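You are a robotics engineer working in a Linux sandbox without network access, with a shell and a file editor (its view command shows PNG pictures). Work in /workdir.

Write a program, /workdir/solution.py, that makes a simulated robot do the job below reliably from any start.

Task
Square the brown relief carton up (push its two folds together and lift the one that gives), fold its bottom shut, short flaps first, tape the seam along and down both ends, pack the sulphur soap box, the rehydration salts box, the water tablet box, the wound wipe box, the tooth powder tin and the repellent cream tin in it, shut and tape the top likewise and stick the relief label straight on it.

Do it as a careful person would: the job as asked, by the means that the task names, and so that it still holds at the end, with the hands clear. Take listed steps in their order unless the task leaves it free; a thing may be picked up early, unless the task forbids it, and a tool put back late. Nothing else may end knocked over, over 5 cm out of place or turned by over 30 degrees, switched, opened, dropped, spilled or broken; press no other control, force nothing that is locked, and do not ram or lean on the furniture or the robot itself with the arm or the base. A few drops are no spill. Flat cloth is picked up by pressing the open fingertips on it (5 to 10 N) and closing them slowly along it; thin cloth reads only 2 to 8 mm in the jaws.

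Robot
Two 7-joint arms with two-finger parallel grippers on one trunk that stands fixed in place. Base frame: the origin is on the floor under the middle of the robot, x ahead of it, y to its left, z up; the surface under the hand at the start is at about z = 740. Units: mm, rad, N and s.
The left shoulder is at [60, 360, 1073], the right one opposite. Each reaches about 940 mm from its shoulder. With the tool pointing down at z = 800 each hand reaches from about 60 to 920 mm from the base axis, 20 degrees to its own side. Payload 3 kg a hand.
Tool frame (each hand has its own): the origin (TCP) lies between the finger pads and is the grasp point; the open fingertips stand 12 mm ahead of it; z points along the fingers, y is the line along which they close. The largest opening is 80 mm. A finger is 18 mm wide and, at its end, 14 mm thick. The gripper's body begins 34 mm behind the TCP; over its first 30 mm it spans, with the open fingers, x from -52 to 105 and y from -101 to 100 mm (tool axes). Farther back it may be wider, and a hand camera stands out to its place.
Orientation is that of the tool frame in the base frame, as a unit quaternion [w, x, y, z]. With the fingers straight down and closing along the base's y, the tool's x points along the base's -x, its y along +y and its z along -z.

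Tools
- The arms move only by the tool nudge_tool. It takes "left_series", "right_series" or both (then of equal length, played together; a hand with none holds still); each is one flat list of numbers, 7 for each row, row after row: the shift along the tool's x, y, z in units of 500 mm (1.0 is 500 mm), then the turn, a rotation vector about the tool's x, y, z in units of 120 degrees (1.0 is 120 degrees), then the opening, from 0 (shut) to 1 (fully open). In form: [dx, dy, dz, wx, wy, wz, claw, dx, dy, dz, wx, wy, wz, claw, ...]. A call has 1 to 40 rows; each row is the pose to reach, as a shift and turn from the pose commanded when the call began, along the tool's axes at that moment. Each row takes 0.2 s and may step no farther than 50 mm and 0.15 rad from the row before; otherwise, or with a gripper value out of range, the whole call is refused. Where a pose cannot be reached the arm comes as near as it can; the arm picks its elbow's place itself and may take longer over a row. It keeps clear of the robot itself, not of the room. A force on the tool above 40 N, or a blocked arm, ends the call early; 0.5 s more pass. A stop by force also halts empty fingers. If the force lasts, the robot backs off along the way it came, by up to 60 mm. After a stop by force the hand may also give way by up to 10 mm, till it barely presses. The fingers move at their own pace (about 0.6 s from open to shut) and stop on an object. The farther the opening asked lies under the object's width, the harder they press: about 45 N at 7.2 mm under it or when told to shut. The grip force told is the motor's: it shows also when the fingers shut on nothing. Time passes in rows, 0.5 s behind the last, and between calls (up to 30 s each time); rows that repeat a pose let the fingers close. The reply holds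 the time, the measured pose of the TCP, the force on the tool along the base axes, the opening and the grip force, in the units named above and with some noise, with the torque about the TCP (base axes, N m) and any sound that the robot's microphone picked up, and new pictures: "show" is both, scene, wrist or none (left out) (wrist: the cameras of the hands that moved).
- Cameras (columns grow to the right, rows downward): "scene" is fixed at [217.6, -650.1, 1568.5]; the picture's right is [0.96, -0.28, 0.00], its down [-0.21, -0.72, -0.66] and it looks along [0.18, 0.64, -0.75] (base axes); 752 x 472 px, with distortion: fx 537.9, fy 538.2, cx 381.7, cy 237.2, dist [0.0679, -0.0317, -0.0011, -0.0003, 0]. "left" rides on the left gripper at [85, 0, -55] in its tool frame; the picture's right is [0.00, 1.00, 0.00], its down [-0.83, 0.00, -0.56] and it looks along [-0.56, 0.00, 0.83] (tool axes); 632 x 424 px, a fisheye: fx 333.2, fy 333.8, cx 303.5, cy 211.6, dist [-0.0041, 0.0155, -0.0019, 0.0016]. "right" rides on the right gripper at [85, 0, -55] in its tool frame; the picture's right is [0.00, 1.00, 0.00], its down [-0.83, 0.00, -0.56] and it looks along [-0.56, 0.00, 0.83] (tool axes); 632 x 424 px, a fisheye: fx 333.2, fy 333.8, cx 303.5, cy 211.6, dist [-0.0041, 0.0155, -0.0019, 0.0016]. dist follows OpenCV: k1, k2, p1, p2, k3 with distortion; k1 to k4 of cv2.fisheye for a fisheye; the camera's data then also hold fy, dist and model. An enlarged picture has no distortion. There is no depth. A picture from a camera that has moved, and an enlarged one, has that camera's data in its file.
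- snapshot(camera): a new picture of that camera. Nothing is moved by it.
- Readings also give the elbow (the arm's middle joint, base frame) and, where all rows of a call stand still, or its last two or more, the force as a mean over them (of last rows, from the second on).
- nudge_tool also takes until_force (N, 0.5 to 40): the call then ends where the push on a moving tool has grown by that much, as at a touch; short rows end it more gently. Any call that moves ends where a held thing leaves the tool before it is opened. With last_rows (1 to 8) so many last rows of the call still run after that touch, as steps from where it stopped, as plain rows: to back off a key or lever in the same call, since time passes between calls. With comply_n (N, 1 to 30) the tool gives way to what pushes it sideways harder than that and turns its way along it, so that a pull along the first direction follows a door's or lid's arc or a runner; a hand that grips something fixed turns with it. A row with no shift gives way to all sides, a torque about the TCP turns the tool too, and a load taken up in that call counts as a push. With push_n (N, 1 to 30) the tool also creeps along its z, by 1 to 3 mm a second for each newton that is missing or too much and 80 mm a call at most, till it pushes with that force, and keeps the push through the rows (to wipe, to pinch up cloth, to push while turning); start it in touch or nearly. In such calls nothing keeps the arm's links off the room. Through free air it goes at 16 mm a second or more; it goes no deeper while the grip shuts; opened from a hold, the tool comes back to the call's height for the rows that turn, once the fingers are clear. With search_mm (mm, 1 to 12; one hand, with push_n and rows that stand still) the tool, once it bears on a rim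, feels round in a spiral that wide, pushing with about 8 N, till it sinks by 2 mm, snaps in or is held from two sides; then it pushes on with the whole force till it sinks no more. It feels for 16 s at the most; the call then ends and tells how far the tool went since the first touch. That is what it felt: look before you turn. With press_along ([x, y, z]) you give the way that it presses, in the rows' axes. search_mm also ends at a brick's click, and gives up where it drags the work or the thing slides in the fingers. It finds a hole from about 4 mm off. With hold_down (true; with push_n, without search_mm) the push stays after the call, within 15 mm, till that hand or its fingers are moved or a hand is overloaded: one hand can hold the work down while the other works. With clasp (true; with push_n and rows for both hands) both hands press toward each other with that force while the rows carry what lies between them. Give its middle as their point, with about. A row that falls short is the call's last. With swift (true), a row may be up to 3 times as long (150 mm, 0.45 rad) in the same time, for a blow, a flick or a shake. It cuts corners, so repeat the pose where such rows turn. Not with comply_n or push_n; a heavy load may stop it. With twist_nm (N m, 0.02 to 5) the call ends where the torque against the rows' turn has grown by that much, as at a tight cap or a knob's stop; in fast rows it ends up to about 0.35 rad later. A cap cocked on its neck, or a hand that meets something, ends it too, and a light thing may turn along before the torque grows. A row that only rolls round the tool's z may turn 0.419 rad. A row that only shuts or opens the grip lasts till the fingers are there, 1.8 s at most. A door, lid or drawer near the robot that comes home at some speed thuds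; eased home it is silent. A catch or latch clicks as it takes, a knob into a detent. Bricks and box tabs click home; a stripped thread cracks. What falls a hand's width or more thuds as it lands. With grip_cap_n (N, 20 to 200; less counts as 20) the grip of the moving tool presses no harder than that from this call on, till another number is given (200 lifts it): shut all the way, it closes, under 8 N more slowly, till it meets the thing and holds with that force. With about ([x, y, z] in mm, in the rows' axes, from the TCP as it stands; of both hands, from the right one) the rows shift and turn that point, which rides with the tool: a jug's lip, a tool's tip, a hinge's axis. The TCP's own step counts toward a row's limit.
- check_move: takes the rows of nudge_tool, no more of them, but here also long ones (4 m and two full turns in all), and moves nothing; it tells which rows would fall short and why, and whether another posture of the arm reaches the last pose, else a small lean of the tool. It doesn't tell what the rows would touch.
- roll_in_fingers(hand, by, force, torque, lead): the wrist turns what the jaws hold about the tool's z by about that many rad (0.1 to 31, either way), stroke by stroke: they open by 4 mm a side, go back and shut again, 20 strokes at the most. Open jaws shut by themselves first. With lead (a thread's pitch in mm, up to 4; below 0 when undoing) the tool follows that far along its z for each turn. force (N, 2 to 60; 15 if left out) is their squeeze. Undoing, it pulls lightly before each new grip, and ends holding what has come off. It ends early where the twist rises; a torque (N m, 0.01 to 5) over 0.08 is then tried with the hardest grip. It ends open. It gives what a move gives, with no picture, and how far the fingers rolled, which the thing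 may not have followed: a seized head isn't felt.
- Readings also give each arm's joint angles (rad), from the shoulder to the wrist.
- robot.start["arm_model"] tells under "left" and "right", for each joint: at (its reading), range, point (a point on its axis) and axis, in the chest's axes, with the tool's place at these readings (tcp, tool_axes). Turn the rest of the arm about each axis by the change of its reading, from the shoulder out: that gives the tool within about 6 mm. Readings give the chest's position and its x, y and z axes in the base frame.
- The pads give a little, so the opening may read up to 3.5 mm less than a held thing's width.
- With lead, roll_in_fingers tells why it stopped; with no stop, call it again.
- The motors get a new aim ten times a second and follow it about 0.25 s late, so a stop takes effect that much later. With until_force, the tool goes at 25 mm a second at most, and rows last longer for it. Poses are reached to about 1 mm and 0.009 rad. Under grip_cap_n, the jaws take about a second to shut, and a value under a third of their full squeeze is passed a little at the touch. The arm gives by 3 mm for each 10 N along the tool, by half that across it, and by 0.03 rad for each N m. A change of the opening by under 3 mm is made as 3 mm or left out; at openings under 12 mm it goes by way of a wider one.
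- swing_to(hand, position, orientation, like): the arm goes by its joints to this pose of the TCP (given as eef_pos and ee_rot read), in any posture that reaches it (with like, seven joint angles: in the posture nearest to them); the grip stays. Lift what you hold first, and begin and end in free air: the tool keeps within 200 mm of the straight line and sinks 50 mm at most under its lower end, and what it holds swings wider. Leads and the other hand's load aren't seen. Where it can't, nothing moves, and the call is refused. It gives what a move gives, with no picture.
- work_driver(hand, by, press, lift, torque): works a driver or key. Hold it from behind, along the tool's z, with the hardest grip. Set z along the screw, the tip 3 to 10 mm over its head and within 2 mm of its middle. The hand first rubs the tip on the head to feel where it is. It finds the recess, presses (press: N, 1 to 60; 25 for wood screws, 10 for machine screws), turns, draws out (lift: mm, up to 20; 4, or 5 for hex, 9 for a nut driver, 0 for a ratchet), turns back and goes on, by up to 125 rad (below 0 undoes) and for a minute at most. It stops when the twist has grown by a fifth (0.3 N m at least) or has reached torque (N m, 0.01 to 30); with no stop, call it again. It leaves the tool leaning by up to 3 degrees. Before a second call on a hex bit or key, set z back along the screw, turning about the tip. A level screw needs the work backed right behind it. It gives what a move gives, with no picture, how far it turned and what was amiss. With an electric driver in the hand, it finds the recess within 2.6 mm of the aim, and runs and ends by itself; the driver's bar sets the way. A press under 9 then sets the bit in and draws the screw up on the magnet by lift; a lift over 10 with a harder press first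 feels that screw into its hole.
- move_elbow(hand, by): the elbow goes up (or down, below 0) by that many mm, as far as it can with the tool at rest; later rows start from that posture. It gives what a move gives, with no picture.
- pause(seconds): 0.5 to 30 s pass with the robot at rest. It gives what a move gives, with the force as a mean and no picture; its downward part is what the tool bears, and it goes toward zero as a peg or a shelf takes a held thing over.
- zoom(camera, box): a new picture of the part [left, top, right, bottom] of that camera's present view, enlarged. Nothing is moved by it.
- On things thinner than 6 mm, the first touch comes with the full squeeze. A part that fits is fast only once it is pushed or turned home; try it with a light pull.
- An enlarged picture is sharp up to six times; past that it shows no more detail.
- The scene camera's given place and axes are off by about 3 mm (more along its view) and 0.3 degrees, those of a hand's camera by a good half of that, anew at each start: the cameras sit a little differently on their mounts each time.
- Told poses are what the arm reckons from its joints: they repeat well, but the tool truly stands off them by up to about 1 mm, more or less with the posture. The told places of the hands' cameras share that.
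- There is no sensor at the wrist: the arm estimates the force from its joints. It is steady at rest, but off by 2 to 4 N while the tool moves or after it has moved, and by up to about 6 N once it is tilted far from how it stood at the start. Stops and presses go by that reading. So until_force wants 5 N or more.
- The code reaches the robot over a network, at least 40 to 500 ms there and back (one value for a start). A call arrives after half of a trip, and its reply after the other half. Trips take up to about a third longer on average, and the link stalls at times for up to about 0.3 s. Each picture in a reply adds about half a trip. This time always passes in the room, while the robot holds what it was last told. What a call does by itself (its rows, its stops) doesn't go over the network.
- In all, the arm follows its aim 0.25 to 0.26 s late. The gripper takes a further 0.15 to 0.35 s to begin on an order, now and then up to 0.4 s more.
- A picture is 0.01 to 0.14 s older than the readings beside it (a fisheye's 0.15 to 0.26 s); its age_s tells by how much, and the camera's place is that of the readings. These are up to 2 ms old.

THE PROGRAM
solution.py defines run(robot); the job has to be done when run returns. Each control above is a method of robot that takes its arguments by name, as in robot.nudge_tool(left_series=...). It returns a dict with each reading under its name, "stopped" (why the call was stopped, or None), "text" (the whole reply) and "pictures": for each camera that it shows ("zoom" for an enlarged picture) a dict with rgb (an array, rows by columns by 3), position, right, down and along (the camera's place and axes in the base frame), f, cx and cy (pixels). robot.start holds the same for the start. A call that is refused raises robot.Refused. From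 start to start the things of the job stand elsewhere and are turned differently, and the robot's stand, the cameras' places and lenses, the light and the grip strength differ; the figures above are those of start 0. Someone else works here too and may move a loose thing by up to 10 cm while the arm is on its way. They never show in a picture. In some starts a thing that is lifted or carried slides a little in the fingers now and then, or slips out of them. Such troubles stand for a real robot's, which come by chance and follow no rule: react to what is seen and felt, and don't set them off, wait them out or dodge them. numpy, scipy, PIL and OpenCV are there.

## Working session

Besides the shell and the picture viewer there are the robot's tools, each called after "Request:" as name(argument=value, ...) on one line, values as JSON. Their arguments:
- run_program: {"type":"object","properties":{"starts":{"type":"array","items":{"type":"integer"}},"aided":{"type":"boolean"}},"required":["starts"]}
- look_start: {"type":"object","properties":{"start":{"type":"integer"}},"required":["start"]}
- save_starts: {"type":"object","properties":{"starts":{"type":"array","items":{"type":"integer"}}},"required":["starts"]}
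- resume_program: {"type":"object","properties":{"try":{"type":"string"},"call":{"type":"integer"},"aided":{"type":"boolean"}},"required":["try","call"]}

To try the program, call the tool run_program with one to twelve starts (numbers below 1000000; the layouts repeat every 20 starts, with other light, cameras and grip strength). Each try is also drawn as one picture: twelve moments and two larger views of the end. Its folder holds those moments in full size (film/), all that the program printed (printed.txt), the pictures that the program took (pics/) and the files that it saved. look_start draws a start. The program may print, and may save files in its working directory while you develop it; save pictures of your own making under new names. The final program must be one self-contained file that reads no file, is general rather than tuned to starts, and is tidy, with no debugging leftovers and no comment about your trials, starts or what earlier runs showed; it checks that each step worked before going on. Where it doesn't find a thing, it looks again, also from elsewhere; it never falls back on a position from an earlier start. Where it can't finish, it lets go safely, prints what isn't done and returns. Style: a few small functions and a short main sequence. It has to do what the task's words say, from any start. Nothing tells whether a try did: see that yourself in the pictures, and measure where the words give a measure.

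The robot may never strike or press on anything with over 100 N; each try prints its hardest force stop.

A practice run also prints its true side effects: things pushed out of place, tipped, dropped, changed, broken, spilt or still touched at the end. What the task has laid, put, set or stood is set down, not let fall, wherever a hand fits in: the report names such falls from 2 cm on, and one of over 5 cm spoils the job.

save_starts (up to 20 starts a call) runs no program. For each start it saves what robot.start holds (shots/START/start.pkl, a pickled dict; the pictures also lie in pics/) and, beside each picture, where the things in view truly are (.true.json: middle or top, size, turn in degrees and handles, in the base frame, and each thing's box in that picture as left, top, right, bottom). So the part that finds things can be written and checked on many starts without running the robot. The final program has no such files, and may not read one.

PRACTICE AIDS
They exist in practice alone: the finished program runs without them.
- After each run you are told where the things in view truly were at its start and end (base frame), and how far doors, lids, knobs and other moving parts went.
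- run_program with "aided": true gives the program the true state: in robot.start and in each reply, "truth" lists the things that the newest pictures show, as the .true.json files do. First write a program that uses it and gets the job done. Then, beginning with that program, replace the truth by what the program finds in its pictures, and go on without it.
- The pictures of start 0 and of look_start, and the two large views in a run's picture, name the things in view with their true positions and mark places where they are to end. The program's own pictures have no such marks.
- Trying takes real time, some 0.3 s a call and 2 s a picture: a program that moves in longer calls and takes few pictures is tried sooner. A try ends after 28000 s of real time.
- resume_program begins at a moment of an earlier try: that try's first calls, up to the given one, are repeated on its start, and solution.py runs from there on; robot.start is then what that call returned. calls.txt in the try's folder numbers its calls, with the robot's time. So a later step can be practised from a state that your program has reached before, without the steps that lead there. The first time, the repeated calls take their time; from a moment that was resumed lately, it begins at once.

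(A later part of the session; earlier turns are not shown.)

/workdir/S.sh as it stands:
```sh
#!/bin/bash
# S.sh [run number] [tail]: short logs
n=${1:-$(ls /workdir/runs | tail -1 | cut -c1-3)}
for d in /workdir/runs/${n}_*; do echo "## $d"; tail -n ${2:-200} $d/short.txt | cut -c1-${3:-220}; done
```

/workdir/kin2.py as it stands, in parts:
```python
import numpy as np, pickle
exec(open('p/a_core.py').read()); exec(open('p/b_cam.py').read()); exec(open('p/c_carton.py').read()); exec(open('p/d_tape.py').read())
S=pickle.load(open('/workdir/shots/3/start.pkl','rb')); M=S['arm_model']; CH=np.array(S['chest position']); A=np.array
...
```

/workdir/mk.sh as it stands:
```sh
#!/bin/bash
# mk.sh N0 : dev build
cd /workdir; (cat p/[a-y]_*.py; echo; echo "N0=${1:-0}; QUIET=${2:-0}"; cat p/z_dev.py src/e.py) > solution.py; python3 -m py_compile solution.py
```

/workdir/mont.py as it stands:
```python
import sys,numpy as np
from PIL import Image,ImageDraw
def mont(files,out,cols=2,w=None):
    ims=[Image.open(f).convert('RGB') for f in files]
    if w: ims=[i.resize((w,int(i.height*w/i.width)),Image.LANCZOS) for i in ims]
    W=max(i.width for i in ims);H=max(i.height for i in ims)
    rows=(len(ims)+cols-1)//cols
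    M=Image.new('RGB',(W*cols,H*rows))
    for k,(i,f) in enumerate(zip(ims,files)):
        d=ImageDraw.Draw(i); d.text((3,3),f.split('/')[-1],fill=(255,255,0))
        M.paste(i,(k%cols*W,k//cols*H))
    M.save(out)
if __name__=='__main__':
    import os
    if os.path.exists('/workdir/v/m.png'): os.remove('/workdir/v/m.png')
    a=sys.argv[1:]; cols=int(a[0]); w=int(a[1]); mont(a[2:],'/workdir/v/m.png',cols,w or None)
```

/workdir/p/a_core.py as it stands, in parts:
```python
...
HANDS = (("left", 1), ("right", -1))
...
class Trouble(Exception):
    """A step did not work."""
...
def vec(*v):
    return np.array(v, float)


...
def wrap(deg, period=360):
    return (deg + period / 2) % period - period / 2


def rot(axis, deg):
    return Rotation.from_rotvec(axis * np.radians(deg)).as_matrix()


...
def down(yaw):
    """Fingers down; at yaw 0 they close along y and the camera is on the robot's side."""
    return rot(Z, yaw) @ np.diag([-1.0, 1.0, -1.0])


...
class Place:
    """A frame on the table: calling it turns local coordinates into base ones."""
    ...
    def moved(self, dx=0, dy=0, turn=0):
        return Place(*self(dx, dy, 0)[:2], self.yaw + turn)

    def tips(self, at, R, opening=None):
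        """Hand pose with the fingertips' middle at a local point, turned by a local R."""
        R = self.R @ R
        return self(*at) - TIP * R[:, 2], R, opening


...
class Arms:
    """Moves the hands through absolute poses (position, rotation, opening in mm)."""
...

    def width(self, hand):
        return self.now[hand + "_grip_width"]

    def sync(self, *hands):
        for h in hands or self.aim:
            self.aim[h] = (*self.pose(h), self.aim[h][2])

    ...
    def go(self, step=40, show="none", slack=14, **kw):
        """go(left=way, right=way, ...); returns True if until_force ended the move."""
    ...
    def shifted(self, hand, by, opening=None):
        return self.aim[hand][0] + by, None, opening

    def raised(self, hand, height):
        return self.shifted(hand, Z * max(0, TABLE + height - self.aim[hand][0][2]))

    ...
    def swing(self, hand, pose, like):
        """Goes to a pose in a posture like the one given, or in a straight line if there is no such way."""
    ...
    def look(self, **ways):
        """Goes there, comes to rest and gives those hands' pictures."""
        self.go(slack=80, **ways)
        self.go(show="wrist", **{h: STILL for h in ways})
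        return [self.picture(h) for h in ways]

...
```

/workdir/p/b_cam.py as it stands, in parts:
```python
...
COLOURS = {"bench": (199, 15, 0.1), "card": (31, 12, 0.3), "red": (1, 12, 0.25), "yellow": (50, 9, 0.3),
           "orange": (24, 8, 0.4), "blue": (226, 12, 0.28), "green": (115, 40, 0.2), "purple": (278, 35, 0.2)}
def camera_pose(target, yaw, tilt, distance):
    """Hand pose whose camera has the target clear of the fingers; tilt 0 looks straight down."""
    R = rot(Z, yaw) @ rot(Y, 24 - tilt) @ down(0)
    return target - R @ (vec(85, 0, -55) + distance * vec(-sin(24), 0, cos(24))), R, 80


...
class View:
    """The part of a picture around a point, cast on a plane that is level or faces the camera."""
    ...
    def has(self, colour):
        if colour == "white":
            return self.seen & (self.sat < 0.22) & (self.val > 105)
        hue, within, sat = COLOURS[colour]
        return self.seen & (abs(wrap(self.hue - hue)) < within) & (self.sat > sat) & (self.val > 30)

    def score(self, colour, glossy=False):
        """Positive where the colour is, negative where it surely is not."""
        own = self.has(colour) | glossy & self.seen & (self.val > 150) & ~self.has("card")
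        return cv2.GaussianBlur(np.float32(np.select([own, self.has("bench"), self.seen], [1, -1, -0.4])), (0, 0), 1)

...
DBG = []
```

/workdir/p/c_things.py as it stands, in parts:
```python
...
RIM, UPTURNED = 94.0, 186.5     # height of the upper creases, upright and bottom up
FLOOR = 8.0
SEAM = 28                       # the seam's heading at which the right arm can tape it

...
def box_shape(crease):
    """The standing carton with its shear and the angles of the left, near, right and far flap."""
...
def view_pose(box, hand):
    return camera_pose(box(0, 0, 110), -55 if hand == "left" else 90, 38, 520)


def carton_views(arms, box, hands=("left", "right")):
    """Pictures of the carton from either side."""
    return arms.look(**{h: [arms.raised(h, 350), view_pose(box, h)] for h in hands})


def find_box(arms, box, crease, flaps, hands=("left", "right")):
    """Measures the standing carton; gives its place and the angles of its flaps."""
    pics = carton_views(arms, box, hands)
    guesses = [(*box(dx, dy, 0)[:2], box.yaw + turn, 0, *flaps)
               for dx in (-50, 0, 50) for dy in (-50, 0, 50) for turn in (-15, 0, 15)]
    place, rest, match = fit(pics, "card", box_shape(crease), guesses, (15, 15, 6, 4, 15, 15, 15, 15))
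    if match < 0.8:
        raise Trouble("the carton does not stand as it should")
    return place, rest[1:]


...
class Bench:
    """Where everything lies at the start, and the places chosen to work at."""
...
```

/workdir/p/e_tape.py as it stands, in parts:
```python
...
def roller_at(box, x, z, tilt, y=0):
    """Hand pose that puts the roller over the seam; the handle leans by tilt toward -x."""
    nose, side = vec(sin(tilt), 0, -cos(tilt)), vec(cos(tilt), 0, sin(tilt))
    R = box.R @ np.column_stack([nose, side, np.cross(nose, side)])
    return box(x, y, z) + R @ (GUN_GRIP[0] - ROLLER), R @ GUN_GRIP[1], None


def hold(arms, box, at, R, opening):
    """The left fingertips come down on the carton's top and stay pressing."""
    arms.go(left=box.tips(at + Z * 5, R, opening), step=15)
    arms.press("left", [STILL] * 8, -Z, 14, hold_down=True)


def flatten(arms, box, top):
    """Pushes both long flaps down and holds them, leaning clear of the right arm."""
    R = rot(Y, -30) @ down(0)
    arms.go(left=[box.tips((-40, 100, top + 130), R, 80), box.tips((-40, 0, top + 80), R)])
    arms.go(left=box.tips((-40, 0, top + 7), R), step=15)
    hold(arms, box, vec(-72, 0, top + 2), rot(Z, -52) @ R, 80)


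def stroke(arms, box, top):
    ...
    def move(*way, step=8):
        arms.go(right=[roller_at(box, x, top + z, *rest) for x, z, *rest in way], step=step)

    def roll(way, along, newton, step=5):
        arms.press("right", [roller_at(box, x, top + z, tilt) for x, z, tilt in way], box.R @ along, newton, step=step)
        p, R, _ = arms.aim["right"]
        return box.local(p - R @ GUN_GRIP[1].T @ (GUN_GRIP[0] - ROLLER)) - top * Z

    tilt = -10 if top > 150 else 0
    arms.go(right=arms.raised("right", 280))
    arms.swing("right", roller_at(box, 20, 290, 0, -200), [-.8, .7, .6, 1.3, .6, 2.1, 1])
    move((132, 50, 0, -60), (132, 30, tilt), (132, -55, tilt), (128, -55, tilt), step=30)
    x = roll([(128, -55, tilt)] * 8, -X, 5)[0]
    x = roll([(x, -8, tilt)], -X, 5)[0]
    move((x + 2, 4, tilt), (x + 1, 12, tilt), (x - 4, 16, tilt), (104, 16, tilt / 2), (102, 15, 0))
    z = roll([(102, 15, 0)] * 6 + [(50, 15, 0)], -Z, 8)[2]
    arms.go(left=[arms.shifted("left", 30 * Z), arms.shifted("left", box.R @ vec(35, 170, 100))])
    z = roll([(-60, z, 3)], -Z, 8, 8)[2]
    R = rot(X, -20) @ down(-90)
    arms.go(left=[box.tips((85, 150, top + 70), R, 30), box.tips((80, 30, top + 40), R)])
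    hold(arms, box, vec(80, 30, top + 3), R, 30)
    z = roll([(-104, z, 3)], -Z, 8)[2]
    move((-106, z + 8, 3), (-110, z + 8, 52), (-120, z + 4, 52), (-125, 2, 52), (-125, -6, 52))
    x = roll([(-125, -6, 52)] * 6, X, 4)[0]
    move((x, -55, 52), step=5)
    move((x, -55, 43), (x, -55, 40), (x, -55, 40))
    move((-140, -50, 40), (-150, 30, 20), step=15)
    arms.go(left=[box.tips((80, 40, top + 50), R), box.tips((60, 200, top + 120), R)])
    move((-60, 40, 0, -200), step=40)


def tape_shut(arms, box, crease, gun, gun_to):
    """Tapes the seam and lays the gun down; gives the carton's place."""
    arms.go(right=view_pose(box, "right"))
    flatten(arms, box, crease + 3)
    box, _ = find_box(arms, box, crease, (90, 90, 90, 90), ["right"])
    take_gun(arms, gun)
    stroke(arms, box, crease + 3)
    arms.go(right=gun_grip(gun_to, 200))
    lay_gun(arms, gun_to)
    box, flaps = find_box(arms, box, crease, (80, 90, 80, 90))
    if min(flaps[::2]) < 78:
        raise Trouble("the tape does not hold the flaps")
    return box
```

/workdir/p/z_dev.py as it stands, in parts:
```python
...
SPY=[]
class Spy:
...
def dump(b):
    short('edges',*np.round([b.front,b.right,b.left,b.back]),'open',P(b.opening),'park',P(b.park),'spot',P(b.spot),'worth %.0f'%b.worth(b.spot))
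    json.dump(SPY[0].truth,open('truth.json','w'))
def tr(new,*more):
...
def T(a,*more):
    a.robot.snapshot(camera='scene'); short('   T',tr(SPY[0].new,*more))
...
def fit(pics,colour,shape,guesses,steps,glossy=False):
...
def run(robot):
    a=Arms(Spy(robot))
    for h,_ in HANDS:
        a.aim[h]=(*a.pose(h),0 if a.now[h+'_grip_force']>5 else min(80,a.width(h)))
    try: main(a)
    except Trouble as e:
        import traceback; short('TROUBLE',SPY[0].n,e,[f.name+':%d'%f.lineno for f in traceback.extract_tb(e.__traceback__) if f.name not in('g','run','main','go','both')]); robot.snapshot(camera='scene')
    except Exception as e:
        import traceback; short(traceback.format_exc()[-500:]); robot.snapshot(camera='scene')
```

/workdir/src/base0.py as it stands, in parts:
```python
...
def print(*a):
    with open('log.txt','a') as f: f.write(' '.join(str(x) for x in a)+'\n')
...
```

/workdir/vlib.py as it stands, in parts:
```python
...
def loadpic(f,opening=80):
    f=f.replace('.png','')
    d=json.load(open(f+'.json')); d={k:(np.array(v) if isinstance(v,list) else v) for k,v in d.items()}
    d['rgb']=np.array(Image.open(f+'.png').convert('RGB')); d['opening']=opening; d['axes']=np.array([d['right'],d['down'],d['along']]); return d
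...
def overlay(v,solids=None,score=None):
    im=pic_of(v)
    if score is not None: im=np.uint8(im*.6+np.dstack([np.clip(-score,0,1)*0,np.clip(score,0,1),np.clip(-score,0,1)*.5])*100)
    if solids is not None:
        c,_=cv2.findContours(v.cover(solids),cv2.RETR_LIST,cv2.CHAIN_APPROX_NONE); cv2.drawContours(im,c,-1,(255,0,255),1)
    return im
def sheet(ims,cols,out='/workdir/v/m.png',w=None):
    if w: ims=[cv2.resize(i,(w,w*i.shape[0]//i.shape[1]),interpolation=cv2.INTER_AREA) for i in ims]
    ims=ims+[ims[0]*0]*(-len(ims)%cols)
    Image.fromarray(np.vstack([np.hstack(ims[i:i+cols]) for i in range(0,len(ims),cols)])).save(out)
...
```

View /workdir/start0/pics/000_scene.png

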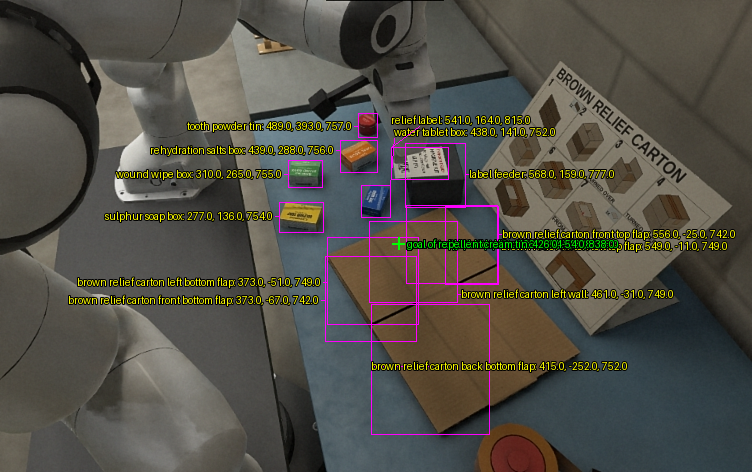

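```bash
cd /workdir && ./S.sh 064; ls runs/064*; tail -40 runs/064*/log.txt | cut -c1-200; cat p_old/*tape* | head -80
```

```text
## /workdir/runs/064_start3
  cal left 0.996 [ 1. 10.]
  cal right 0.998 [6. 4.]
  fit@8 carton (403,-87,0.0)  0.96 | C[403,-85,742] y-90 t0 I[363,-85,838] kw 178
  fit@8 gun (429,-502,2.1)  0.94 | 
  fit@8 relief label (516,115,-0.0)  0.92 | [516,116,815] y-90 t0
  fit@8 soap (289,132,52.9)  0.94 | [290,134,754] y53 t0
  fit@8 water (284,251,59.4)  0.74 | [286,251,752] y-121 t0
  fit@8 salts (425,315,82.2)  0.75 | [424,316,756] y82 t0
  fit@8 wipe (397,192,33.2)  0.88 | [397,193,755] y33 t0
  fit@8 tooth (544,265,18.4)  0.93 | [543,265,757] y-21 t0
  fit@8 repellent (631,251,14.5)  0.92 | [629,251,754] y-128 t0
edges 220.0 -816.0 456.0 670.0 open (390,-125,0.0) park (420,-635,0.0) spot (450,-195,28.0) worth 58
> take_gun @8
  fit@10 gun (427,-501,2.1)  0.94 | [427,-501,769] y2 t0
  fit@12 gun (429,-499,2.9)  0.86 | [427,-501,769] y2 t0
> lay_gun @15
   T [417,-637,769] y0 t0
> drag_flat @20
  fit@22 carton (404,-91,0.4)  0.97 | C[403,-85,742] y-90 t0 I[363,-85,838] kw 178 lw 2
  fit@27 carton (390,-124,-0.1)  0.96 | C[389,-117,742] y-90 t0 I[350,-117,838] kw 178 lw 2
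> square_up @27
  fit@36 carton (390,-198,0.2) [82] 0.98 | C[389,-196,742] y-90 t0 I[350,-196,838] kw 99 rw 81
> tumble @36
  fit@48 carton (454,-195,89.8) [0, 0, 0, 1, 7] 0.92 | C[355,-195,881] y-90 t90 I[452,-194,921] kw 91 lw 89 rw 89
> tuck_short_flaps @48
  fit@53 carton (453,-195,89.9) [1, 0, 96, 1, 94] 0.94 | C[354,-194,881] y-90 t90 I[451,-194,921] kw 91 lbf 90 lw 89 rbf 90 rw 89
> steer @53
  fit@61 carton (452,-194,28.2) [-1, 1, 98, -1, 95] 0.96 | C[404,-109,881] y-152 t90 I[449,-195,921] kw 88 lbf 90 lw 92 rbf 89 rw 92
> crease_long_flaps @63
> flatten @66
  fit@72 carton (441,-200,17.7) [2, 92, 99, 94, 95] 0.87 | C[410,-115,881] y-160 t90 I[444,-205,921] fbf 90 kbf 90 kw 92 lbf 90 rbf 90 rw 88
> take_gun @72
  fit@74 gun (418,-636,-0.5)  0.95 | 
  fit@76 gun (416,-634,0.9)  0.87 | [417,-637,769] y0 t0
> stroke @79
   86 TEXT ['heard: rip, rip, rip']
   88 TEXT ['heard: rip, rip, rip']
   92 TEXT ['heard: rip']
   93 TEXT ["right hand out of reach, approached as far as the arm can: row 20 (row 20: the arm would meet the robot's body; short by 10.0 mm and 0.052 rad)", 'heard: rip']
TROUBLE 93 a pose was out of reach ['tape_shut:811', 'stroke:796', 'move:775']
calls.txt
film
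film.png
fit_008_carton.jpg
fit_008_gun.jpg
fit_008_label.jpg
fit_008_repellent.jpg
fit_008_salts.jpg
fit_008_soap.jpg
fit_008_tooth.jpg
fit_008_water.jpg
fit_008_wipe.jpg
fit_010_gun.jpg
fit_012_gun.jpg
fit_022_carton.jpg
fit_027_carton.jpg
fit_036_carton.jpg
fit_048_carton.jpg
fit_053_carton.jpg
fit_061_carton.jpg
fit_072_carton.jpg
fit_074_gun.jpg
fit_076_gun.jpg
log.txt
pics
printed.txt
short.txt
solution.py
truth.json
65[241] l[380,-61,1107] F[1,-2,-1] q[1.0,-0.2,-0.1,2.2,0.0,0.9,-0.2] r[523,-328,1107] F[1,0,0] q[0.4,-0.2,-0.3,2.2,0.1,1.2,-2.0] 
66[242] r[452,-419,1227] F[0,1,-2] q[0.2,-0.5,-0.4,2.2,0.1,1.5,-1.7] 
> flatten @66
67[246] l[410,-216,1021] F[1,-1,0] q[1.1,0.5,0.1,1.6,-0.6,1.2,1.9] 
68[248] l[410,-217,951] F[0,-1,10] q[1.1,0.5,0.1,1.6,-0.6,1.1,2.0] 
69[250] l[383,-226,950] F[4,-2,7] q[0.9,0.4,0.2,2.0,-0.9,0.5,1.4] 
70[252] l[382,-226,944] F[2,-1,14] q[0.9,0.4,0.2,2.0,-0.9,0.5,1.4] 
71[253] r[451,-419,1227] F[0,2,0] q[0.2,-0.5,-0.4,2.2,0.1,1.5,-1.7] 
72[254] r[451,-419,1227] F[0,2,0] q[0.2,-0.5,-0.4,2.2,0.1,1.5,-1.7] 
  fit@72 carton (441,-200,17.7) [2, 92, 99, 94, 95] 0.87 | C[410,-115,881] y-160 t90 I[444,-205,921] fbf 90 kbf 90 kw 92 lbf 90 rbf 90 rw 88
> take_gun @72
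73[258] r[342,-635,1050] F[-1,-1,0] q[-0.4,-0.5,-0.4,2.6,-0.2,1.0,-0.6] 
74[258] r[342,-635,1050] F[-1,-2,-1] q[-0.4,-0.5,-0.4,2.6,-0.2,1.0,-0.6] 
  fit@74 gun (418,-636,-0.5)  0.95 | 
75[260] r[372,-656,841] F[-2,0,0] q[0.1,0.2,-0.7,2.6,1.3,0.3,-1.8] 
76[261] r[372,-656,841] F[-2,0,0] q[0.1,0.2,-0.7,2.6,1.3,0.3,-1.8] 
  fit@76 gun (416,-634,0.9)  0.87 | [417,-637,769] y0 t0
77[263] r[371,-654,770] F[-1,-1,1] q[-0.0,0.5,-0.6,2.5,1.7,0.4,-2.2] 
78[265] r[371,-654,770] F[0,-2,2] w22.1 q[-0.0,0.5,-0.6,2.5,1.7,0.4,-2.2] 
79[266] r[371,-654,800] F[0,-1,-4] w21.8 q[0.0,0.4,-0.7,2.6,1.5,0.4,-2.1] 
> stroke @79
80[269] r[372,-654,1020] F[0,-1,-4] w22.1 q[-0.3,-0.4,-0.5,2.7,0.0,0.6,-0.8] 
81[273]S r[552,-375,1214] F[5,3,-5] w22.1 q[-1.0,0.2,0.6,1.7,0.9,2.0,1.0] 
82[277] r[624,-141,1050] F[6,3,-5] w21.8 q[-0.5,0.5,0.7,1.8,0.9,1.4,1.2] 
83[279] r[624,-141,1050] F[6,3,-5] w21.8 q[-0.5,0.5,0.7,1.8,0.9,1.4,1.2] 
84[281] r[625,-140,1098] F[6,3,-5] w21.8 q[-0.6,0.5,0.7,1.8,0.9,1.5,1.2] 
85[284] r[570,-158,1128] F[4,2,-5] w21.8 q[-0.7,0.2,0.7,2.0,1.1,1.5,1.0] 
86[288] r[521,-174,1127] F[6,4,3] w21.8 q[-0.7,0.0,0.7,2.2,1.1,1.6,0.9] 
   86 TEXT ['heard: rip, rip, rip']
87[290] l[364,-53,1037] F[2,-3,4] q[0.8,-0.2,0.1,2.5,-0.6,0.4,1.0] 
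88[294] r[407,-210,1129] F[6,4,5] w21.8 q[-0.7,-0.4,0.5,2.5,1.2,1.9,0.7] 
   88 TEXT ['heard: rip, rip, rip']
89[297] l[506,-144,977] F[-2,0,0] q[1.0,0.4,-0.2,1.9,0.4,0.6,-0.7] 
90[298] l[506,-143,946] F[-1,-1,0] q[1.0,0.4,-0.2,2.0,0.5,0.5,-0.8] 
91[300] l[506,-144,943] F[-2,0,14] q[1.0,0.4,-0.2,2.0,0.5,0.5,-0.8] 
92[303] r[364,-224,1128] F[4,3,5] w21.8 q[-0.7,-0.5,0.5,2.6,1.1,2.0,0.7] 
   92 TEXT ['heard: rip']
93[307] r[241,-262,1095] F[4,3,0] w22.1 q[-0.8,-0.9,0.2,3.0,1.0,2.1,-0.1] 
   93 TEXT ["right hand out of reach, approached as far as the arm can: row 20 (row 20: the arm would meet the robot's body; short by 10.0 mm and 0.052 rad)", 'heard: rip']
TROUBLE 93 a pose was out of reach ['tape_shut:811', 'stroke:796', 'move:775']


# ---------------------------------------------------------------- tape gun

ROLLER = vec(139, -52, 30)                  # in the gun's frame: nose, roll side, up
GUN_GRIP = vec(-45, -19.5, 30), rot(Y, -18) @ down(0)


def gun_grip(gun, up=0, opening=None):
    return gun(*GUN_GRIP[0]) + up * Z, gun.R @ GUN_GRIP[1], opening


def roller_at(box, x, z, tilt, y=0):
    """Hand pose that puts the roller over the seam; the handle leans by tilt toward -x."""
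    nose, side = vec(sin(tilt), 0, -cos(tilt)), vec(cos(tilt), 0, sin(tilt))
    R = box.R @ np.column_stack([nose, side, np.cross(nose, side)])
    return box(x, y, z) + R @ (GUN_GRIP[0] - ROLLER), R @ GUN_GRIP[1], None


def hold(arms, box, at, R, opening):
    """The left fingertips come down on the carton's top and stay pressing."""
    arms.go(left=box.tips(at + Z * 5, R, opening), step=15)
    arms.press("left", [STILL] * 8, -Z, 14, hold_down=True)


def flatten(arms, box, top):
    """Pushes both long flaps down and holds them, leaning clear of the right arm."""
    R = rot(Y, -30) @ down(0)
    arms.go(left=[box.tips((-40, 100, top + 130), R, 80), box.tips((-40, 0, top + 80), R)])
    arms.go(left=box.tips((-40, 0, top + 7), R), step=15); parts(arms,'scene')
    hold(arms, box, vec(-72, 0, top + 2), rot(Z, -52) @ R, 80)


def stroke(arms, box, top):
    """Rolls the tape up the far end, along the seam and down the near end, and cuts it."""
    def move(*way, step=8):
        arms.go(right=[roller_at(box, x, top + z, *rest) for x, z, *rest in way], step=step)

    def roll(way, along, newton, step=5):
        arms.press("right", [roller_at(box, x, top + z, tilt) for x, z, tilt in way], box.R @ along, newton, step=step)
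        p, R, _ = arms.aim["right"]
        return box.local(p - R @ GUN_GRIP[1].T @ (GUN_GRIP[0] - ROLLER)) - top * Z

    tilt = -10 if top > 150 else 0
    arms.swing("right", roller_at(box, 20, 290, 0, -200), [-.8, .7, .6, 1.3, .6, 2.1, 1])
    move((132, 50, 0, -60), (132, 30, tilt), (132, -55, tilt), (128, -55, tilt), step=30)
    x = roll([(128, -55, tilt)] * 8, -X, 5)[0]
    x = roll([(x, -8, tilt)], -X, 5)[0]
    move((x + 2, 4, tilt), (x + 1, 12, tilt), (x - 4, 16, tilt), (104, 16, tilt / 2), (102, 15, 0))
    z = roll([(102, 15, 0)] * 6 + [(50, 15, 0)], -Z, 8)[2]
    arms.go(left=[arms.shifted("left", 30 * Z), arms.shifted("left", box.R @ vec(35, 170, 100))])
    z = roll([(-60, z, 3)], -Z, 8, 8)[2]
    R = rot(X, -20) @ down(-90)
    arms.go(left=[box.tips((85, 150, top + 70), R, 30), box.tips((80, 30, top + 40), R)])
    hold(arms, box, vec(80, 30, top + 3), R, 30)
    z = roll([(-104, z, 3)], -Z, 8)[2]
    move((-106, z + 8, 3), (-110, z + 8, 52), (-120, z + 4, 52), (-125, 2, 52), (-125, -6, 52))
    x = roll([(-125, -6, 52)] * 6, X, 5)[0]
    x = roll([(x, -55, 52)], X, 5)[0]
    move((x, -55, 43), (x, -55, 40), (x, -55, 40))
    move((-140, -50, 40), (-150, 30, 20), step=15)
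    arms.go(left=[box.tips((80, 40, top + 50), R), box.tips((60, 200, top + 120), R)])
    move((-60, 40, 0, -200), step=40)
```

```bash
cd /workdir && python3 - <<'E'
import re
s=open('p/e_tape.py').read()
old=s[s.index('def flatten'):s.index('def stroke')]
new='''def flatten(arms, box, top):
    """The right hand pushes both long flaps down; the left one takes over, leaning clear of the tape's way."""
    R, S = rot(Y, 20) @ down(180), rot(Z, -52) @ rot(Y, -30) @ down(0)
    arms.go(right=[box.tips((65, -60, top + 170), R, 80), box.tips((65, 0, top + 90), R)],
            left=[box.tips((-72, 150, top + 200), S, 80), box.tips((-72, 90, top + 160), S)])
    arms.go(right=box.tips((65, 0, top + 3), R), step=12)
    arms.go(left=[box.tips((-72, 0, top + 70), S), box.tips((-72, 0, top + 30), S)])
    hold(arms, box, vec(-72, 0, top + 2), S, 80)
    arms.go(right=[box.tips((75, 0, top + 50), R), box.tips((75, -120, top + 150), R)])


'''
s=s.replace(old,new)
open('p/e_tape.py','w').write(s)
s=open('p/z_dev.py').read()
s=s.replace("    json.dump(SPY[0].truth,open('truth.json','w'))","    json.dump(SPY[0].truth,open('truth.json','w')); pickle.dump(({h:v for h,v in ARMS[0].squint.items()},{k:(v.o[0],v.o[1],v.yaw) for k,v in vars(b).items() if isinstance(v,Place)},{k:(v.o[0],v.o[1],v.yaw) for k,v in b.goods.items()},[b.front,b.right,b.left,b.back]),open('bench.pkl','wb'))")
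s=s.replace("SPY=[]","SPY=[]; ARMS=[]").replace("    a=Arms(Spy(robot))","    a=Arms(Spy(robot)); ARMS.append(a)")
s+='''
def restore(a,run):
    sq,pl,goods,e=pickle.load(open(run,'rb')) if isinstance(run,str) else pickle.loads(run)
    a.squint=sq; b=Bench.__new__(Bench)
    for k,v in pl.items(): setattr(b,k,Place(*v))
    b.goods={k:Place(*v) for k,v in goods.items()}; b.front,b.right,b.left,b.back=e
    b.feeder=[(b.label.moved(28), (120, 118, 76)), (b.label, (110, 91, 76))]
    return b
'''
open('p/z_dev.py','w').write(s)
E
ls runs/064*/pics | head -80 | tr '\n' ' '; cat > t_fit.py <<'E'
from vlib import *
def short(*a): pass
def withsq(p,sh,pcal):
    sq=pcal['axes']@np.cross(-Z,vec(*sh,0)/2/490)
    return dict(p,axes=Rotation.from_rotvec(sq).as_matrix().T@p['axes'])
d='runs/064_start3/pics/'
p=withsq(loadpic(d+'072_right'),(6,4),loadpic(d+'004_right'))
import sys
for pen in (-0.4,-0.25,-0.15,-0.05):
    def score(self, colour, glossy=False):
        own = self.has(colour) | glossy & self.seen & (self.val > 150) & ~self.has("card")
        return cv2.GaussianBlur(np.float32(np.select([own, self.has("bench"), self.seen], [1, -1, pen])), (0, 0), 1)
    View.score=score
    for name,shape,g,st in (('free',box_shape(UPTURNED),[(452,-194,24,0,90,90,90,90)],(15,15,6,4,15,15,15,15)),('shut',lambda pl,sh:box_shape(UPTURNED)(pl,sh,90,90,90,90),[(452,-194,24,0)],(15,15,6,4))):
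        pl,r,m=fit([p],'card',shape,g,st); print(pen,name,pl.o.round(1),round(pl.yaw,1),r.round(),round(m,2))
v,s,so=DBG[-1]; sheet([overlay(v[0],so),overlay(v[0],so,s[0])],2,w=500)
E
python3 t_fit.py
```

```text
000_left.json 000_left.png 000_right.json 000_right.png 000_scene.json 000_scene.png 004_left.json 004_left.png 004_right.json 004_right.png 008_left.json 008_left.png 008_right.json 008_right.png 011_left.json 011_left.png 011_right.json 011_right.png 013_right.json 013_right.png 016_right.json 016_right.png 026_scene.json 026_scene.png 028_right.json 028_right.png 035_right.json 035_right.png 048_left.json 048_left.png 048_right.json 048_right.png 063_left.json 063_left.png 063_right.json 063_right.png 070_left.json 070_left.png 070_right.json 070_right.png 080_left.json 080_left.png 080_right.json 080_right.png 093_right.json 093_right.png 095_right.json 095_right.png 097_right.json 097_right.png 118_scene.json 118_scene.png Traceback (most recent call last):
  File "/workdir/t_fit.py", line 7, in <module>
    p=withsq(loadpic(d+'072_right'),(6,4),loadpic(d+'004_right'))
             ~~~~~~~^^^^^^^^^^^^^^^
  File "/workdir/vlib.py", line 6, in loadpic
    d=json.load(open(f+'.json')); d={k:(np.array(v) if isinstance(v,list) else v) for k,v in d.items()}
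                ~~~~^^^^^^^^^^^
FileNotFoundError: [Errno 2] No such file or directory: 'runs/064_start3/pics/072_right.json'
```

```bash
cd /workdir && sed -i "s/072_right/093_right/; s/004_right/008_right/" t_fit.py && python3 t_fit.py
```

```text
-0.4 free [ 441.9 -201.4  740. ] 19.2 [  3.  94. 101.  97.  99.] 0.86
-0.4 shut [ 443.1 -204.7  740. ] 21.3 [5.] 0.86
-0.25 free [ 441.7 -203.   740. ] 20.0 [  3.  93. 102.  99.  98.] 0.87
-0.25 shut [ 442.9 -205.9  740. ] 21.7 [5.] 0.87
-0.15 free [ 441.2 -205.4  740. ] 20.3 [  3.  94. 102.  99. 102.] 0.87
-0.15 shut [ 442.5 -208.1  740. ] 22.1 [5.] 0.87
-0.05 free [ 441.  -206.5  740. ] 20.9 [  3.  96. 104.  98.  99.] 0.88
-0.05 shut [ 442.6 -207.4  740. ] 22.4 [5.] 0.88
```

View /workdir/v/m.png

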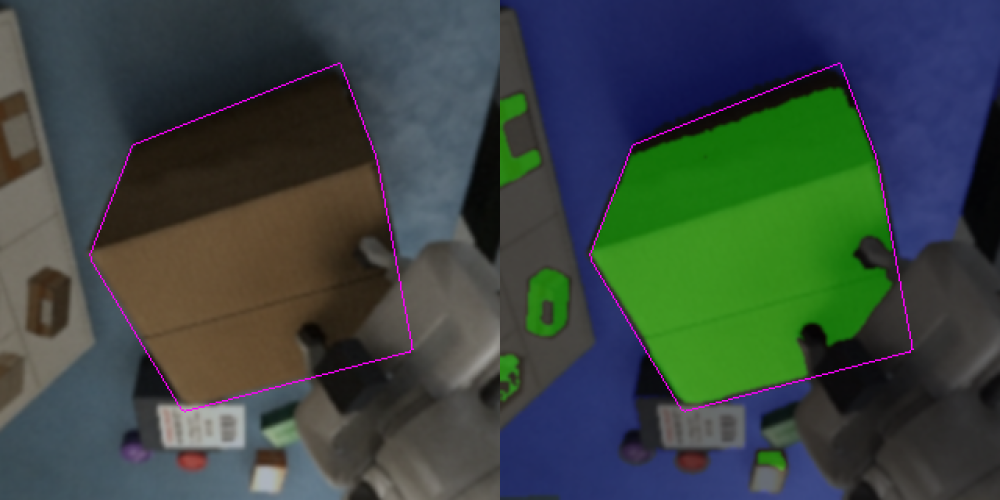

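```bash
cd /workdir && cat > t_fit.py <<'E'
from vlib import *
def short(*a): pass
def withsq(p,sh,pcal):
    sq=pcal['axes']@np.cross(-Z,vec(*sh,0)/2/490)
    return dict(p,axes=Rotation.from_rotvec(sq).as_matrix().T@p['axes'])
d='runs/064_start3/pics/'
p=withsq(loadpic(d+'093_right'),(6,4),loadpic(d+'008_right'))
import sys
for vm in (30,18,12):
  def has(self, colour):
        if colour == "white":
            return self.seen & (self.sat < 0.22) & (self.val > 105)
        hue, within, sat = COLOURS[colour]
        return self.seen & (abs(wrap(self.hue - hue)) < within) & (self.sat > sat) & (self.val > vm)
  View.has=has
  for pen in (-0.4,-0.15):
    def score(self, colour, glossy=False):
        own = self.has(colour) | glossy & self.seen & (self.val > 150) & ~self.has("card")
        return cv2.GaussianBlur(np.float32(np.select([own, self.has("bench"), self.seen], [1, -1, pen])), (0, 0), 1)
    View.score=score
    for name,shape,g,st in (('free',box_shape(UPTURNED),[(452,-194,24,0,90,90,90,90)],(15,15,6,4,15,15,15,15)),('shut',lambda pl,sh:box_shape(UPTURNED)(pl,sh,90,90,90,90),[(452,-194,24,0)],(15,15,6,4))):
        pl,r,m=fit([p],'card',shape,g,st); print(vm,pen,name,pl.o.round(1),round(pl.yaw,1),r.round(),round(m,2))
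v,s,so=DBG[-1]; sheet([overlay(v[0],so),overlay(v[0],so,s[0])],2,w=500)
E
python3 t_fit.py
```

```text
30 -0.4 free [ 441.9 -201.4  740. ] 19.2 [  3.  94. 101.  97.  99.] 0.86
30 -0.4 shut [ 443.1 -204.7  740. ] 21.3 [5.] 0.86
30 -0.15 free [ 441.2 -205.4  740. ] 20.3 [  3.  94. 102.  99. 102.] 0.87
30 -0.15 shut [ 442.5 -208.1  740. ] 22.1 [5.] 0.87
18 -0.4 free [ 441.6 -205.3  740. ] 21.1 [  4.  95. 100.  99.  96.] 0.9
18 -0.4 shut [ 443.9 -205.   740. ] 21.6 [6.] 0.9
18 -0.15 free [ 440.7 -206.   740. ] 20.4 [  3.  96. 104. 101.  99.] 0.91
18 -0.15 shut [ 441.2 -205.6  740. ] 21.8 [4.] 0.91
12 -0.4 free [ 441.8 -205.7  740. ] 21.1 [  4.  95. 100. 101.  97.] 0.9
12 -0.4 shut [ 442.7 -205.1  740. ] 21.3 [5.] 0.9
12 -0.15 free [ 441.2 -206.6  740. ] 20.9 [  3.  96. 104. 100.  96.] 0.91
12 -0.15 shut [ 441.8 -205.5  740. ] 21.2 [4.] 0.91
```

```bash
cd /workdir && python3 - <<'E'
s=open('p/b_cam.py').read()
s=s.replace("(self.sat > sat) & (self.val > 30)","(self.sat > sat) & (self.val > (18 if colour == \"card\" else 30))")
s=s.replace("[1, -1, -0.4]","[1, -1, -0.25]")
open('p/b_cam.py','w').write(s)
s=open('p/c_things.py').read()
old=s[s.index('def carton_views'):s.index('    guesses = [(*box(dx, dy, 0)')]
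new='''def carton_views(arms, box):
    """Pictures of the carton from either side."""
    return arms.look(**{h: [arms.raised(h, 350), view_pose(box, h)] for h, _ in HANDS})


def find_box(arms, box, crease, flaps, pics=None):
    """Measures the standing carton; gives its place and the angles of its flaps."""
    pics = pics or carton_views(arms, box)
'''
s=s.replace(old,new).replace("SEAM = 28 ","SEAM = 33 ")
open('p/c_things.py','w').write(s)
s=open('p/a_core.py').read()
s=s.replace('''    def width(self, hand):
        return self.now[hand + "_grip_width"]
''','''    def width(self, hand):
        return self.now[hand + "_grip_width"]

    def heard(self, sound):
        return any(line.startswith("heard") and sound in line for line in self.now["text"].splitlines())
''')
open('p/a_core.py','w').write(s)
s=open('p/e_tape.py').read()
old=s[s.index('    tilt = -10 if top'):s.index('def tape_shut')]
new='''    arms.go(right=arms.raised("right", 280))
    arms.swing("right", roller_at(box, 20, 290, 0, -200), [-.8, .7, .6, 1.3, .6, 2.1, 1])
    tilt = 0
    move((135, 50, 0, -60), (135, 30, tilt), step=30)
    for x in (123, 120, 117):
        move((135, 20, tilt), (135, -55, tilt), step=25)
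        move((x, -55, tilt), (x, -55, tilt), (x, -55, tilt), (x, -8, tilt), step=4)
        if arms.heard("rip"):
            break
        move((135, -8, tilt))
    else:
        raise Trouble("the tape did not stick")
    move((x + 2, 4, tilt), (x + 1, 12, tilt), (x - 4, 16, tilt), (104, 16, tilt / 2), (102, 15, 0))
    z = roll([(102, 15, 0)] * 6 + [(50, 15, 0)], -Z, 8)[2]
    arms.go(left=[arms.shifted("left", 30 * Z), arms.shifted("left", box.R @ vec(35, 170, 100))])
    z = roll([(-60, z, 3)], -Z, 8, 8)[2]
    R = rot(X, -20) @ down(-90)
    arms.go(left=[box.tips((85, 150, top + 70), R, 30), box.tips((80, 30, top + 40), R)])
    hold(arms, box, vec(80, 30, top + 3), R, 30)
    z = roll([(-104, z, 3)], -Z, 8)[2]
    move((-106, z + 8, 3), (-110, z + 8, 52), (-120, z + 4, 52), (-125, 2, 52), (-123, -6, 52))
    move((-123, -55, 52), step=5)
    for tilt in (43, 40, 37, 34):
        move((-123, -55, tilt), (-123, -55, tilt))
        if arms.heard("snap"):
            break
    move((-140, -50, 40), (-150, 30, 20), step=15)
    arms.go(left=[box.tips((80, 40, top + 50), R), box.tips((60, 200, top + 120), R)])
    move((-60, 40, 0, -200), step=40)


'''
s=s.replace(old,new)
s=s.replace('''    arms.go(right=view_pose(box, "right"))
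    flatten(arms, box, crease + 3)
    box, _ = find_box(arms, box, crease, (90, 90, 90, 90), ["right"])
''','''    flatten(arms, box, crease + 3)
    pics = arms.look(right=camera_pose(box(0, 0, crease), 130, 0, 340)) + arms.look(right=view_pose(box, "right"))
    box, _ = find_box(arms, box, crease, (90, 90, 90, 90), pics)
''')
open('p/e_tape.py','w').write(s)
E
./mk.sh 0 0; python3 t_find.py 2>&1 | tail -30
```

```text
Traceback (most recent call last):
  File "/workdir/t_find.py", line 30, in <module>
    h=seek([l],size[2],lambda v:spread(v.has(COL[n])+.2*v.has('white'),48),lambda P:left(P)&(abs(g.local(P)[...,:2]).max(-1)>60))
  File "<string>", line 109, in seek
  File "<string>", line 100, in plan
TypeError: unsupported operand type(s) for +: 'float' and 'str'
```

Request:
run_program(starts=[3], aided=true)

```text
start 3: the program ran to its end; ended at 357 s after 115 calls; force stops 0; side effects: none; picture: runs/066_start3/film.png
truly, at the start (base frame, mm): brown relief carton middle [403.0, -85.0, 742.0], turned -90.0 degrees; sulphur soap box middle [290.0, 134.0, 754.0], turned 53.0 degrees; brown relief carton inside top [363.0, -85.0, 838.0], turned -90.0 degrees; rehydration salts box middle [424.0, 316.0, 756.0], turned 82.0 degrees; water tablet box middle [286.0, 251.0, 752.0], turned -121.0 degrees; wound wipe box middle [397.0, 193.0, 755.0], turned 33.0 degrees; tooth powder tin middle [543.0, 265.0, 757.0], turned -21.0 degrees; repellent cream tin middle [629.0, 251.0, 754.0], turned -128.0 degrees; relief label middle [516.0, 116.0, 815.0], turned -90.0 degrees; carton leaflet middle [757.0, -180.0, 873.0], turned -90.0 degrees; brown relief carton left top flap middle [493.0, -70.0, 749.0], turned to 0.0 degrees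 (shut 90.0, open 0.0); brown relief carton front top flap middle [497.0, -85.0, 742.0], turned to 0.0 degrees (shut 90.0, open 0.0); brown relief carton back top flap middle [497.0, -275.0, 752.0], turned to 0.0 degrees (shut 90.0, open 0.0); label feeder middle [544.0, 116.0, 777.0], turned -90.0 degrees; brown relief carton left wall middle [403.0, -70.0, 749.0], turned to 2.0 degrees (shut 90.0, open 0.0); brown relief carton back wall middle [403.0, -275.0, 752.0], turned to 178.0 degrees (shut 90.0, open 0.0)
truly, at the end (base frame, mm): brown relief carton middle [398.0, -115.0, 881.0], turned -147.0 degrees; sulphur soap box middle [290.0, 134.0, 754.0], turned 53.0 degrees; brown relief carton inside top [451.0, -196.0, 921.0], turned -147.0 degrees; rehydration salts box middle [424.0, 316.0, 756.0], turned 82.0 degrees; water tablet box middle [286.0, 251.0, 752.0], turned -121.0 degrees; wound wipe box middle [397.0, 193.0, 755.0], turned 33.0 degrees; tooth powder tin middle [543.0, 265.0, 757.0], turned -21.0 degrees; repellent cream tin middle [629.0, 251.0, 754.0], turned -128.0 degrees; relief label middle [516.0, 116.0, 815.0], turned -90.0 degrees; brown relief carton front bottom flap middle [424.0, -155.0, 927.0], turned to 90.3 degrees (shut 90.0, open 0.0); brown relief carton back bottom flap middle [480.0, -235.0, 927.0], turned to 90.2 degrees (shut 90.0, open 0.0); brown relief carton right bottom flap middle [399.0, -229.0, 923.0], turned to 90.5 degrees (shut 90.0, open 0.0); brown relief carton back wall middle [507.0, -275.0, 881.0], turned to 89.1 degrees (shut 90.0, open 0.0); brown relief carton left bottom flap middle [506.0, -161.0, 923.0], turned to 90.4 degrees (shut 90.0, open 0.0); brown relief carton right wall middle [359.0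, -257.0, 881.0], turned to 90.9 degrees (shut 90.0, open 0.0); brown relief carton left wall middle [546.0, -134.0, 881.0], turned to 90.9 degrees (shut 90.0, open 0.0)
truly, parts that move: brown relief carton left top flap turns from 90 (shut) to 0 (open) degrees: 0 at the start, 0 to 0 on the way, 0 at the end; brown relief carton front top flap turns from 90 (shut) to 0 (open) degrees: 0 at the start, 0 to 1 on the way, 1 at the end; brown relief carton back top flap turns from 90 (shut) to 0 (open) degrees: 0 at the start, 0 to 0.1 on the way, 0.1 at the end; brown relief carton left wall turns from 90 (shut) to 0 (open) degrees: 2 at the start, 2 to 135 on the way, 90.9 at the end; brown relief carton back wall turns from 90 (shut) to 0 (open) degrees: 178 at the start, 45 to 178 on the way, 89.1 at the end; brown relief carton back bottom flap turns from 90 (shut) to 0 (open) degrees: 0 at the start, 0 to 90.3 on the way, 90.2 at the end; brown relief carton right bottom flap turns from 90 (shut) to 0 (open) degrees: -0 at the start, -0 to 145.5 on the way, 90.5 at the end; brown relief carton right wall turns from 90 (shut) to 0 (open) degrees: 2 at the start, 2 to 91.5 on the way, 90.9 at the end
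```

```bash
cd /workdir && ./S.sh | tail -n +26; tail -n 42 runs/066*/log.txt | cut -c1-200
```

```text
> tuck_short_flaps @48
  fit@53 carton (452,-196,89.5) [0, 0, 95, 0, 101] 0.96 | C[354,-195,881] y-90 t90 I[451,-195,921] kw 90 lbf 91 lw 90 rbf 89 rw 90
> steer @53
  fit@61 carton (452,-194,33.6) [-1, 0, 103, -1, 97] 0.98 | C[397,-113,881] y-147 t90 I[450,-194,921] kw 89 lbf 91 lw 91 rbf 89 rw 91
> crease_long_flaps @63
> flatten @65
  fit@75 carton (453,-197,33.9) [0, 96, 92, 98, 95] 0.85 | C[398,-116,881] y-147 t90 I[451,-196,921] fbf 90 kbf 89 kw 89 lbf 90 rbf 90 rw 91
> take_gun @75
  fit@77 gun (421,-635,0.1)  0.95 | 
  fit@79 gun (419,-634,1.1)  0.88 | [420,-636,769] y0 t0
> stroke @82
   93 TEXT ['heard: rip']
   95 TEXT ['heard: rip, rip, rip']
   97 TEXT ['heard: rip, rip, rip']
   101 TEXT ['heard: rip']
   102 TEXT ['heard: rip']
   104 TEXT ['heard: snap']
> lay_gun @108
  fit@114 carton (453,-196,34.1) [-1, 77, 94, 92, 92] 0.98 | C[398,-115,881] y-147 t90 I[451,-196,921] fbf 90 kbf 90 kw 89 lbf 90 lw 91 rbf 90 rw 91
TROUBLE 114 the tape does not hold the flaps ['tape_shut:830']
> stroke @82
83[279] r[375,-654,1020] F[0,0,-4] w22.1 q[-0.2,-0.5,-0.6,2.7,-0.0,0.6,-0.8] 
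84[283]S r[609,-333,1214] F[6,2,-2] w21.8 q[-0.7,0.6,0.7,1.3,0.7,2.1,1.1] 
85[286] r[593,-104,1144] F[5,3,-4] w21.8 q[-0.5,0.5,0.7,1.6,0.9,1.7,1.1] 
86[287] r[592,-103,1059] F[5,3,-4] w21.8 q[-0.5,0.6,0.7,1.7,0.8,1.6,1.0] 
87[291] r[583,-110,1107] F[7,5,-4] w22.1 q[-0.5,0.5,0.7,1.7,0.8,1.6,1.0] 
88[292] r[592,-104,1106] F[4,4,-4] w22.1 q[-0.5,0.5,0.7,1.7,0.8,1.6,1.1] 
89[294] r[592,-103,1059] F[5,4,-3] w22.1 q[-0.4,0.6,0.7,1.7,0.8,1.6,1.0] 
90[298] r[580,-112,1106] F[7,5,-4] w22.1 q[-0.5,0.5,0.7,1.7,0.8,1.6,1.0] 
91[299] r[592,-103,1106] F[4,3,-5] w22.1 q[-0.5,0.5,0.7,1.7,0.8,1.6,1.0] 
92[300] r[591,-103,1059] F[4,4,-6] w22.1 q[-0.4,0.6,0.7,1.7,0.8,1.6,1.0] 
93[305] r[578,-112,1106] F[8,5,-5] w22.4 q[-0.5,0.4,0.7,1.8,0.8,1.6,1.0] 
   93 TEXT ['heard: rip']
94[307] r[565,-122,1130] F[7,3,-4] w22.1 q[-0.5,0.4,0.7,1.8,0.9,1.7,1.0] 
95[311] r[522,-151,1126] F[6,5,4] w21.8 q[-0.6,0.2,0.7,2.0,0.9,1.7,0.9] 
   95 TEXT ['heard: rip, rip, rip']
96[313] l[322,-71,1036] F[0,-2,1] q[0.9,-0.2,0.2,2.5,-0.7,0.5,1.3] 
97[316] r[423,-217,1128] F[8,5,4] w21.8 q[-0.7,-0.1,0.6,2.3,0.9,2.0,0.7] 
   97 TEXT ['heard: rip, rip, rip']
98[319] l[502,-124,978] F[1,-1,2] q[1.0,0.3,-0.2,2.0,0.2,0.5,-0.3] 
99[320] l[502,-124,946] F[1,-2,1] q[1.0,0.4,-0.2,2.1,0.3,0.4,-0.4] 
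100[322] l[503,-125,943] F[-1,0,15] q[1.0,0.4,-0.2,2.1,0.3,0.4,-0.4] 
101[324] r[386,-242,1128] F[5,4,4] w21.8 q[-0.7,-0.2,0.5,2.4,0.9,2.0,0.6] 
   101 TEXT ['heard: rip']
102[331] r[246,-335,1062] F[4,3,-4] w22.1 q[-0.8,-0.4,0.1,2.8,0.6,2.1,-0.5] 
   102 TEXT ['heard: rip']
103[333] r[246,-334,1014] F[3,2,-4] w22.1 q[-0.8,-0.3,0.2,2.8,0.6,1.9,-0.6] 
104[335] r[265,-321,1031] F[2,2,-4] w22.1 q[-0.7,-0.3,0.2,2.8,0.7,1.9,-0.4] 
   104 TEXT ['heard: snap']
105[337] r[302,-298,1144] F[4,4,-3] w22.1 q[-0.8,-0.5,0.3,2.6,0.8,2.2,0.2] 
106[339] l[390,6,1054] F[-1,-1,2] q[1.0,-0.3,-0.2,2.6,-0.0,0.5,-0.2] 
107[341] r[542,-379,1153] F[4,3,-3] w22.1 q[-0.7,0.4,0.4,1.6,0.7,2.1,0.8] 
108[345] r[372,-653,969] F[-1,0,-5] w22.1 q[-0.8,-0.3,0.1,2.7,0.5,0.5,-1.2] 
> lay_gun @108
109[347] r[372,-653,788] F[-2,-2,-3] w22.1 q[-0.8,0.3,0.1,2.6,1.4,0.1,-2.1] 
110[348] r[372,-653,771] F[0,-2,-2] w22.1 q[-0.8,0.4,0.2,2.5,1.6,0.1,-2.2] 
111[350] r[372,-653,770] F[0,-2,0] q[-0.8,0.4,0.2,2.5,1.5,0.1,-2.2] 
112[352] r[372,-653,920] F[-1,-1,0] q[-0.7,-0.1,-0.0,2.7,0.6,0.4,-1.3] 
113[356] l[324,-12,1220] F[1,-3,0] q[1.0,-0.5,-0.1,2.2,-0.0,1.1,0.0] r[453,-421,1226] F[1,0,0] q[-0.4,-0.5,0.1,2.1,0.3,1.6,-1.9] 
114[357] l[324,-12,1220] F[0,-2,2] q[1.0,-0.5,-0.1,2.2,-0.0,1.1,0.0] r[452,-421,1226] F[1,1,1] q[-0.4,-0.5,0.1,2.1,0.3,1.6,-1.9] 
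  fit@114 carton (453,-196,34.1) [-1, 77, 94, 92, 92] 0.98 | C[398,-115,881] y-147 t90 I[451,-196,921] fbf 90 kbf 90 kw 89 lbf 90 lw 91 rbf 90 rw 91
TROUBLE 114 the tape does not hold the flaps ['tape_shut:830']
```

```bash
cd /workdir && ls runs/066*/pics | tail -12 | tr '\n' ' '; ls runs/066*/film; python3 - <<'E'
from PIL import Image
import glob
d='runs/066_start3/pics/'
fs=sorted(glob.glob(d+'*.png'))[-3:]
print(fs)
E
python3 mont.py 2 700 $(ls runs/066*/pics/*.png | tail -3)
```

```text
096_right.json 096_right.png 098_right.json 098_right.png 101_right.json 101_right.png 141_left.json 141_left.png 141_right.json 141_right.png 142_scene.json 142_scene.png 00_0s.png
01_19s.png
02_31s.png
03_46s.png
04_71s.png
05_114s.png
06_132s.png
07_188s.png
08_254s.png
09_299s.png
10_333s.png
11_357s.png
['runs/066_start3/pics/141_left.png', 'runs/066_start3/pics/141_right.png', 'runs/066_start3/pics/142_scene.png']
```

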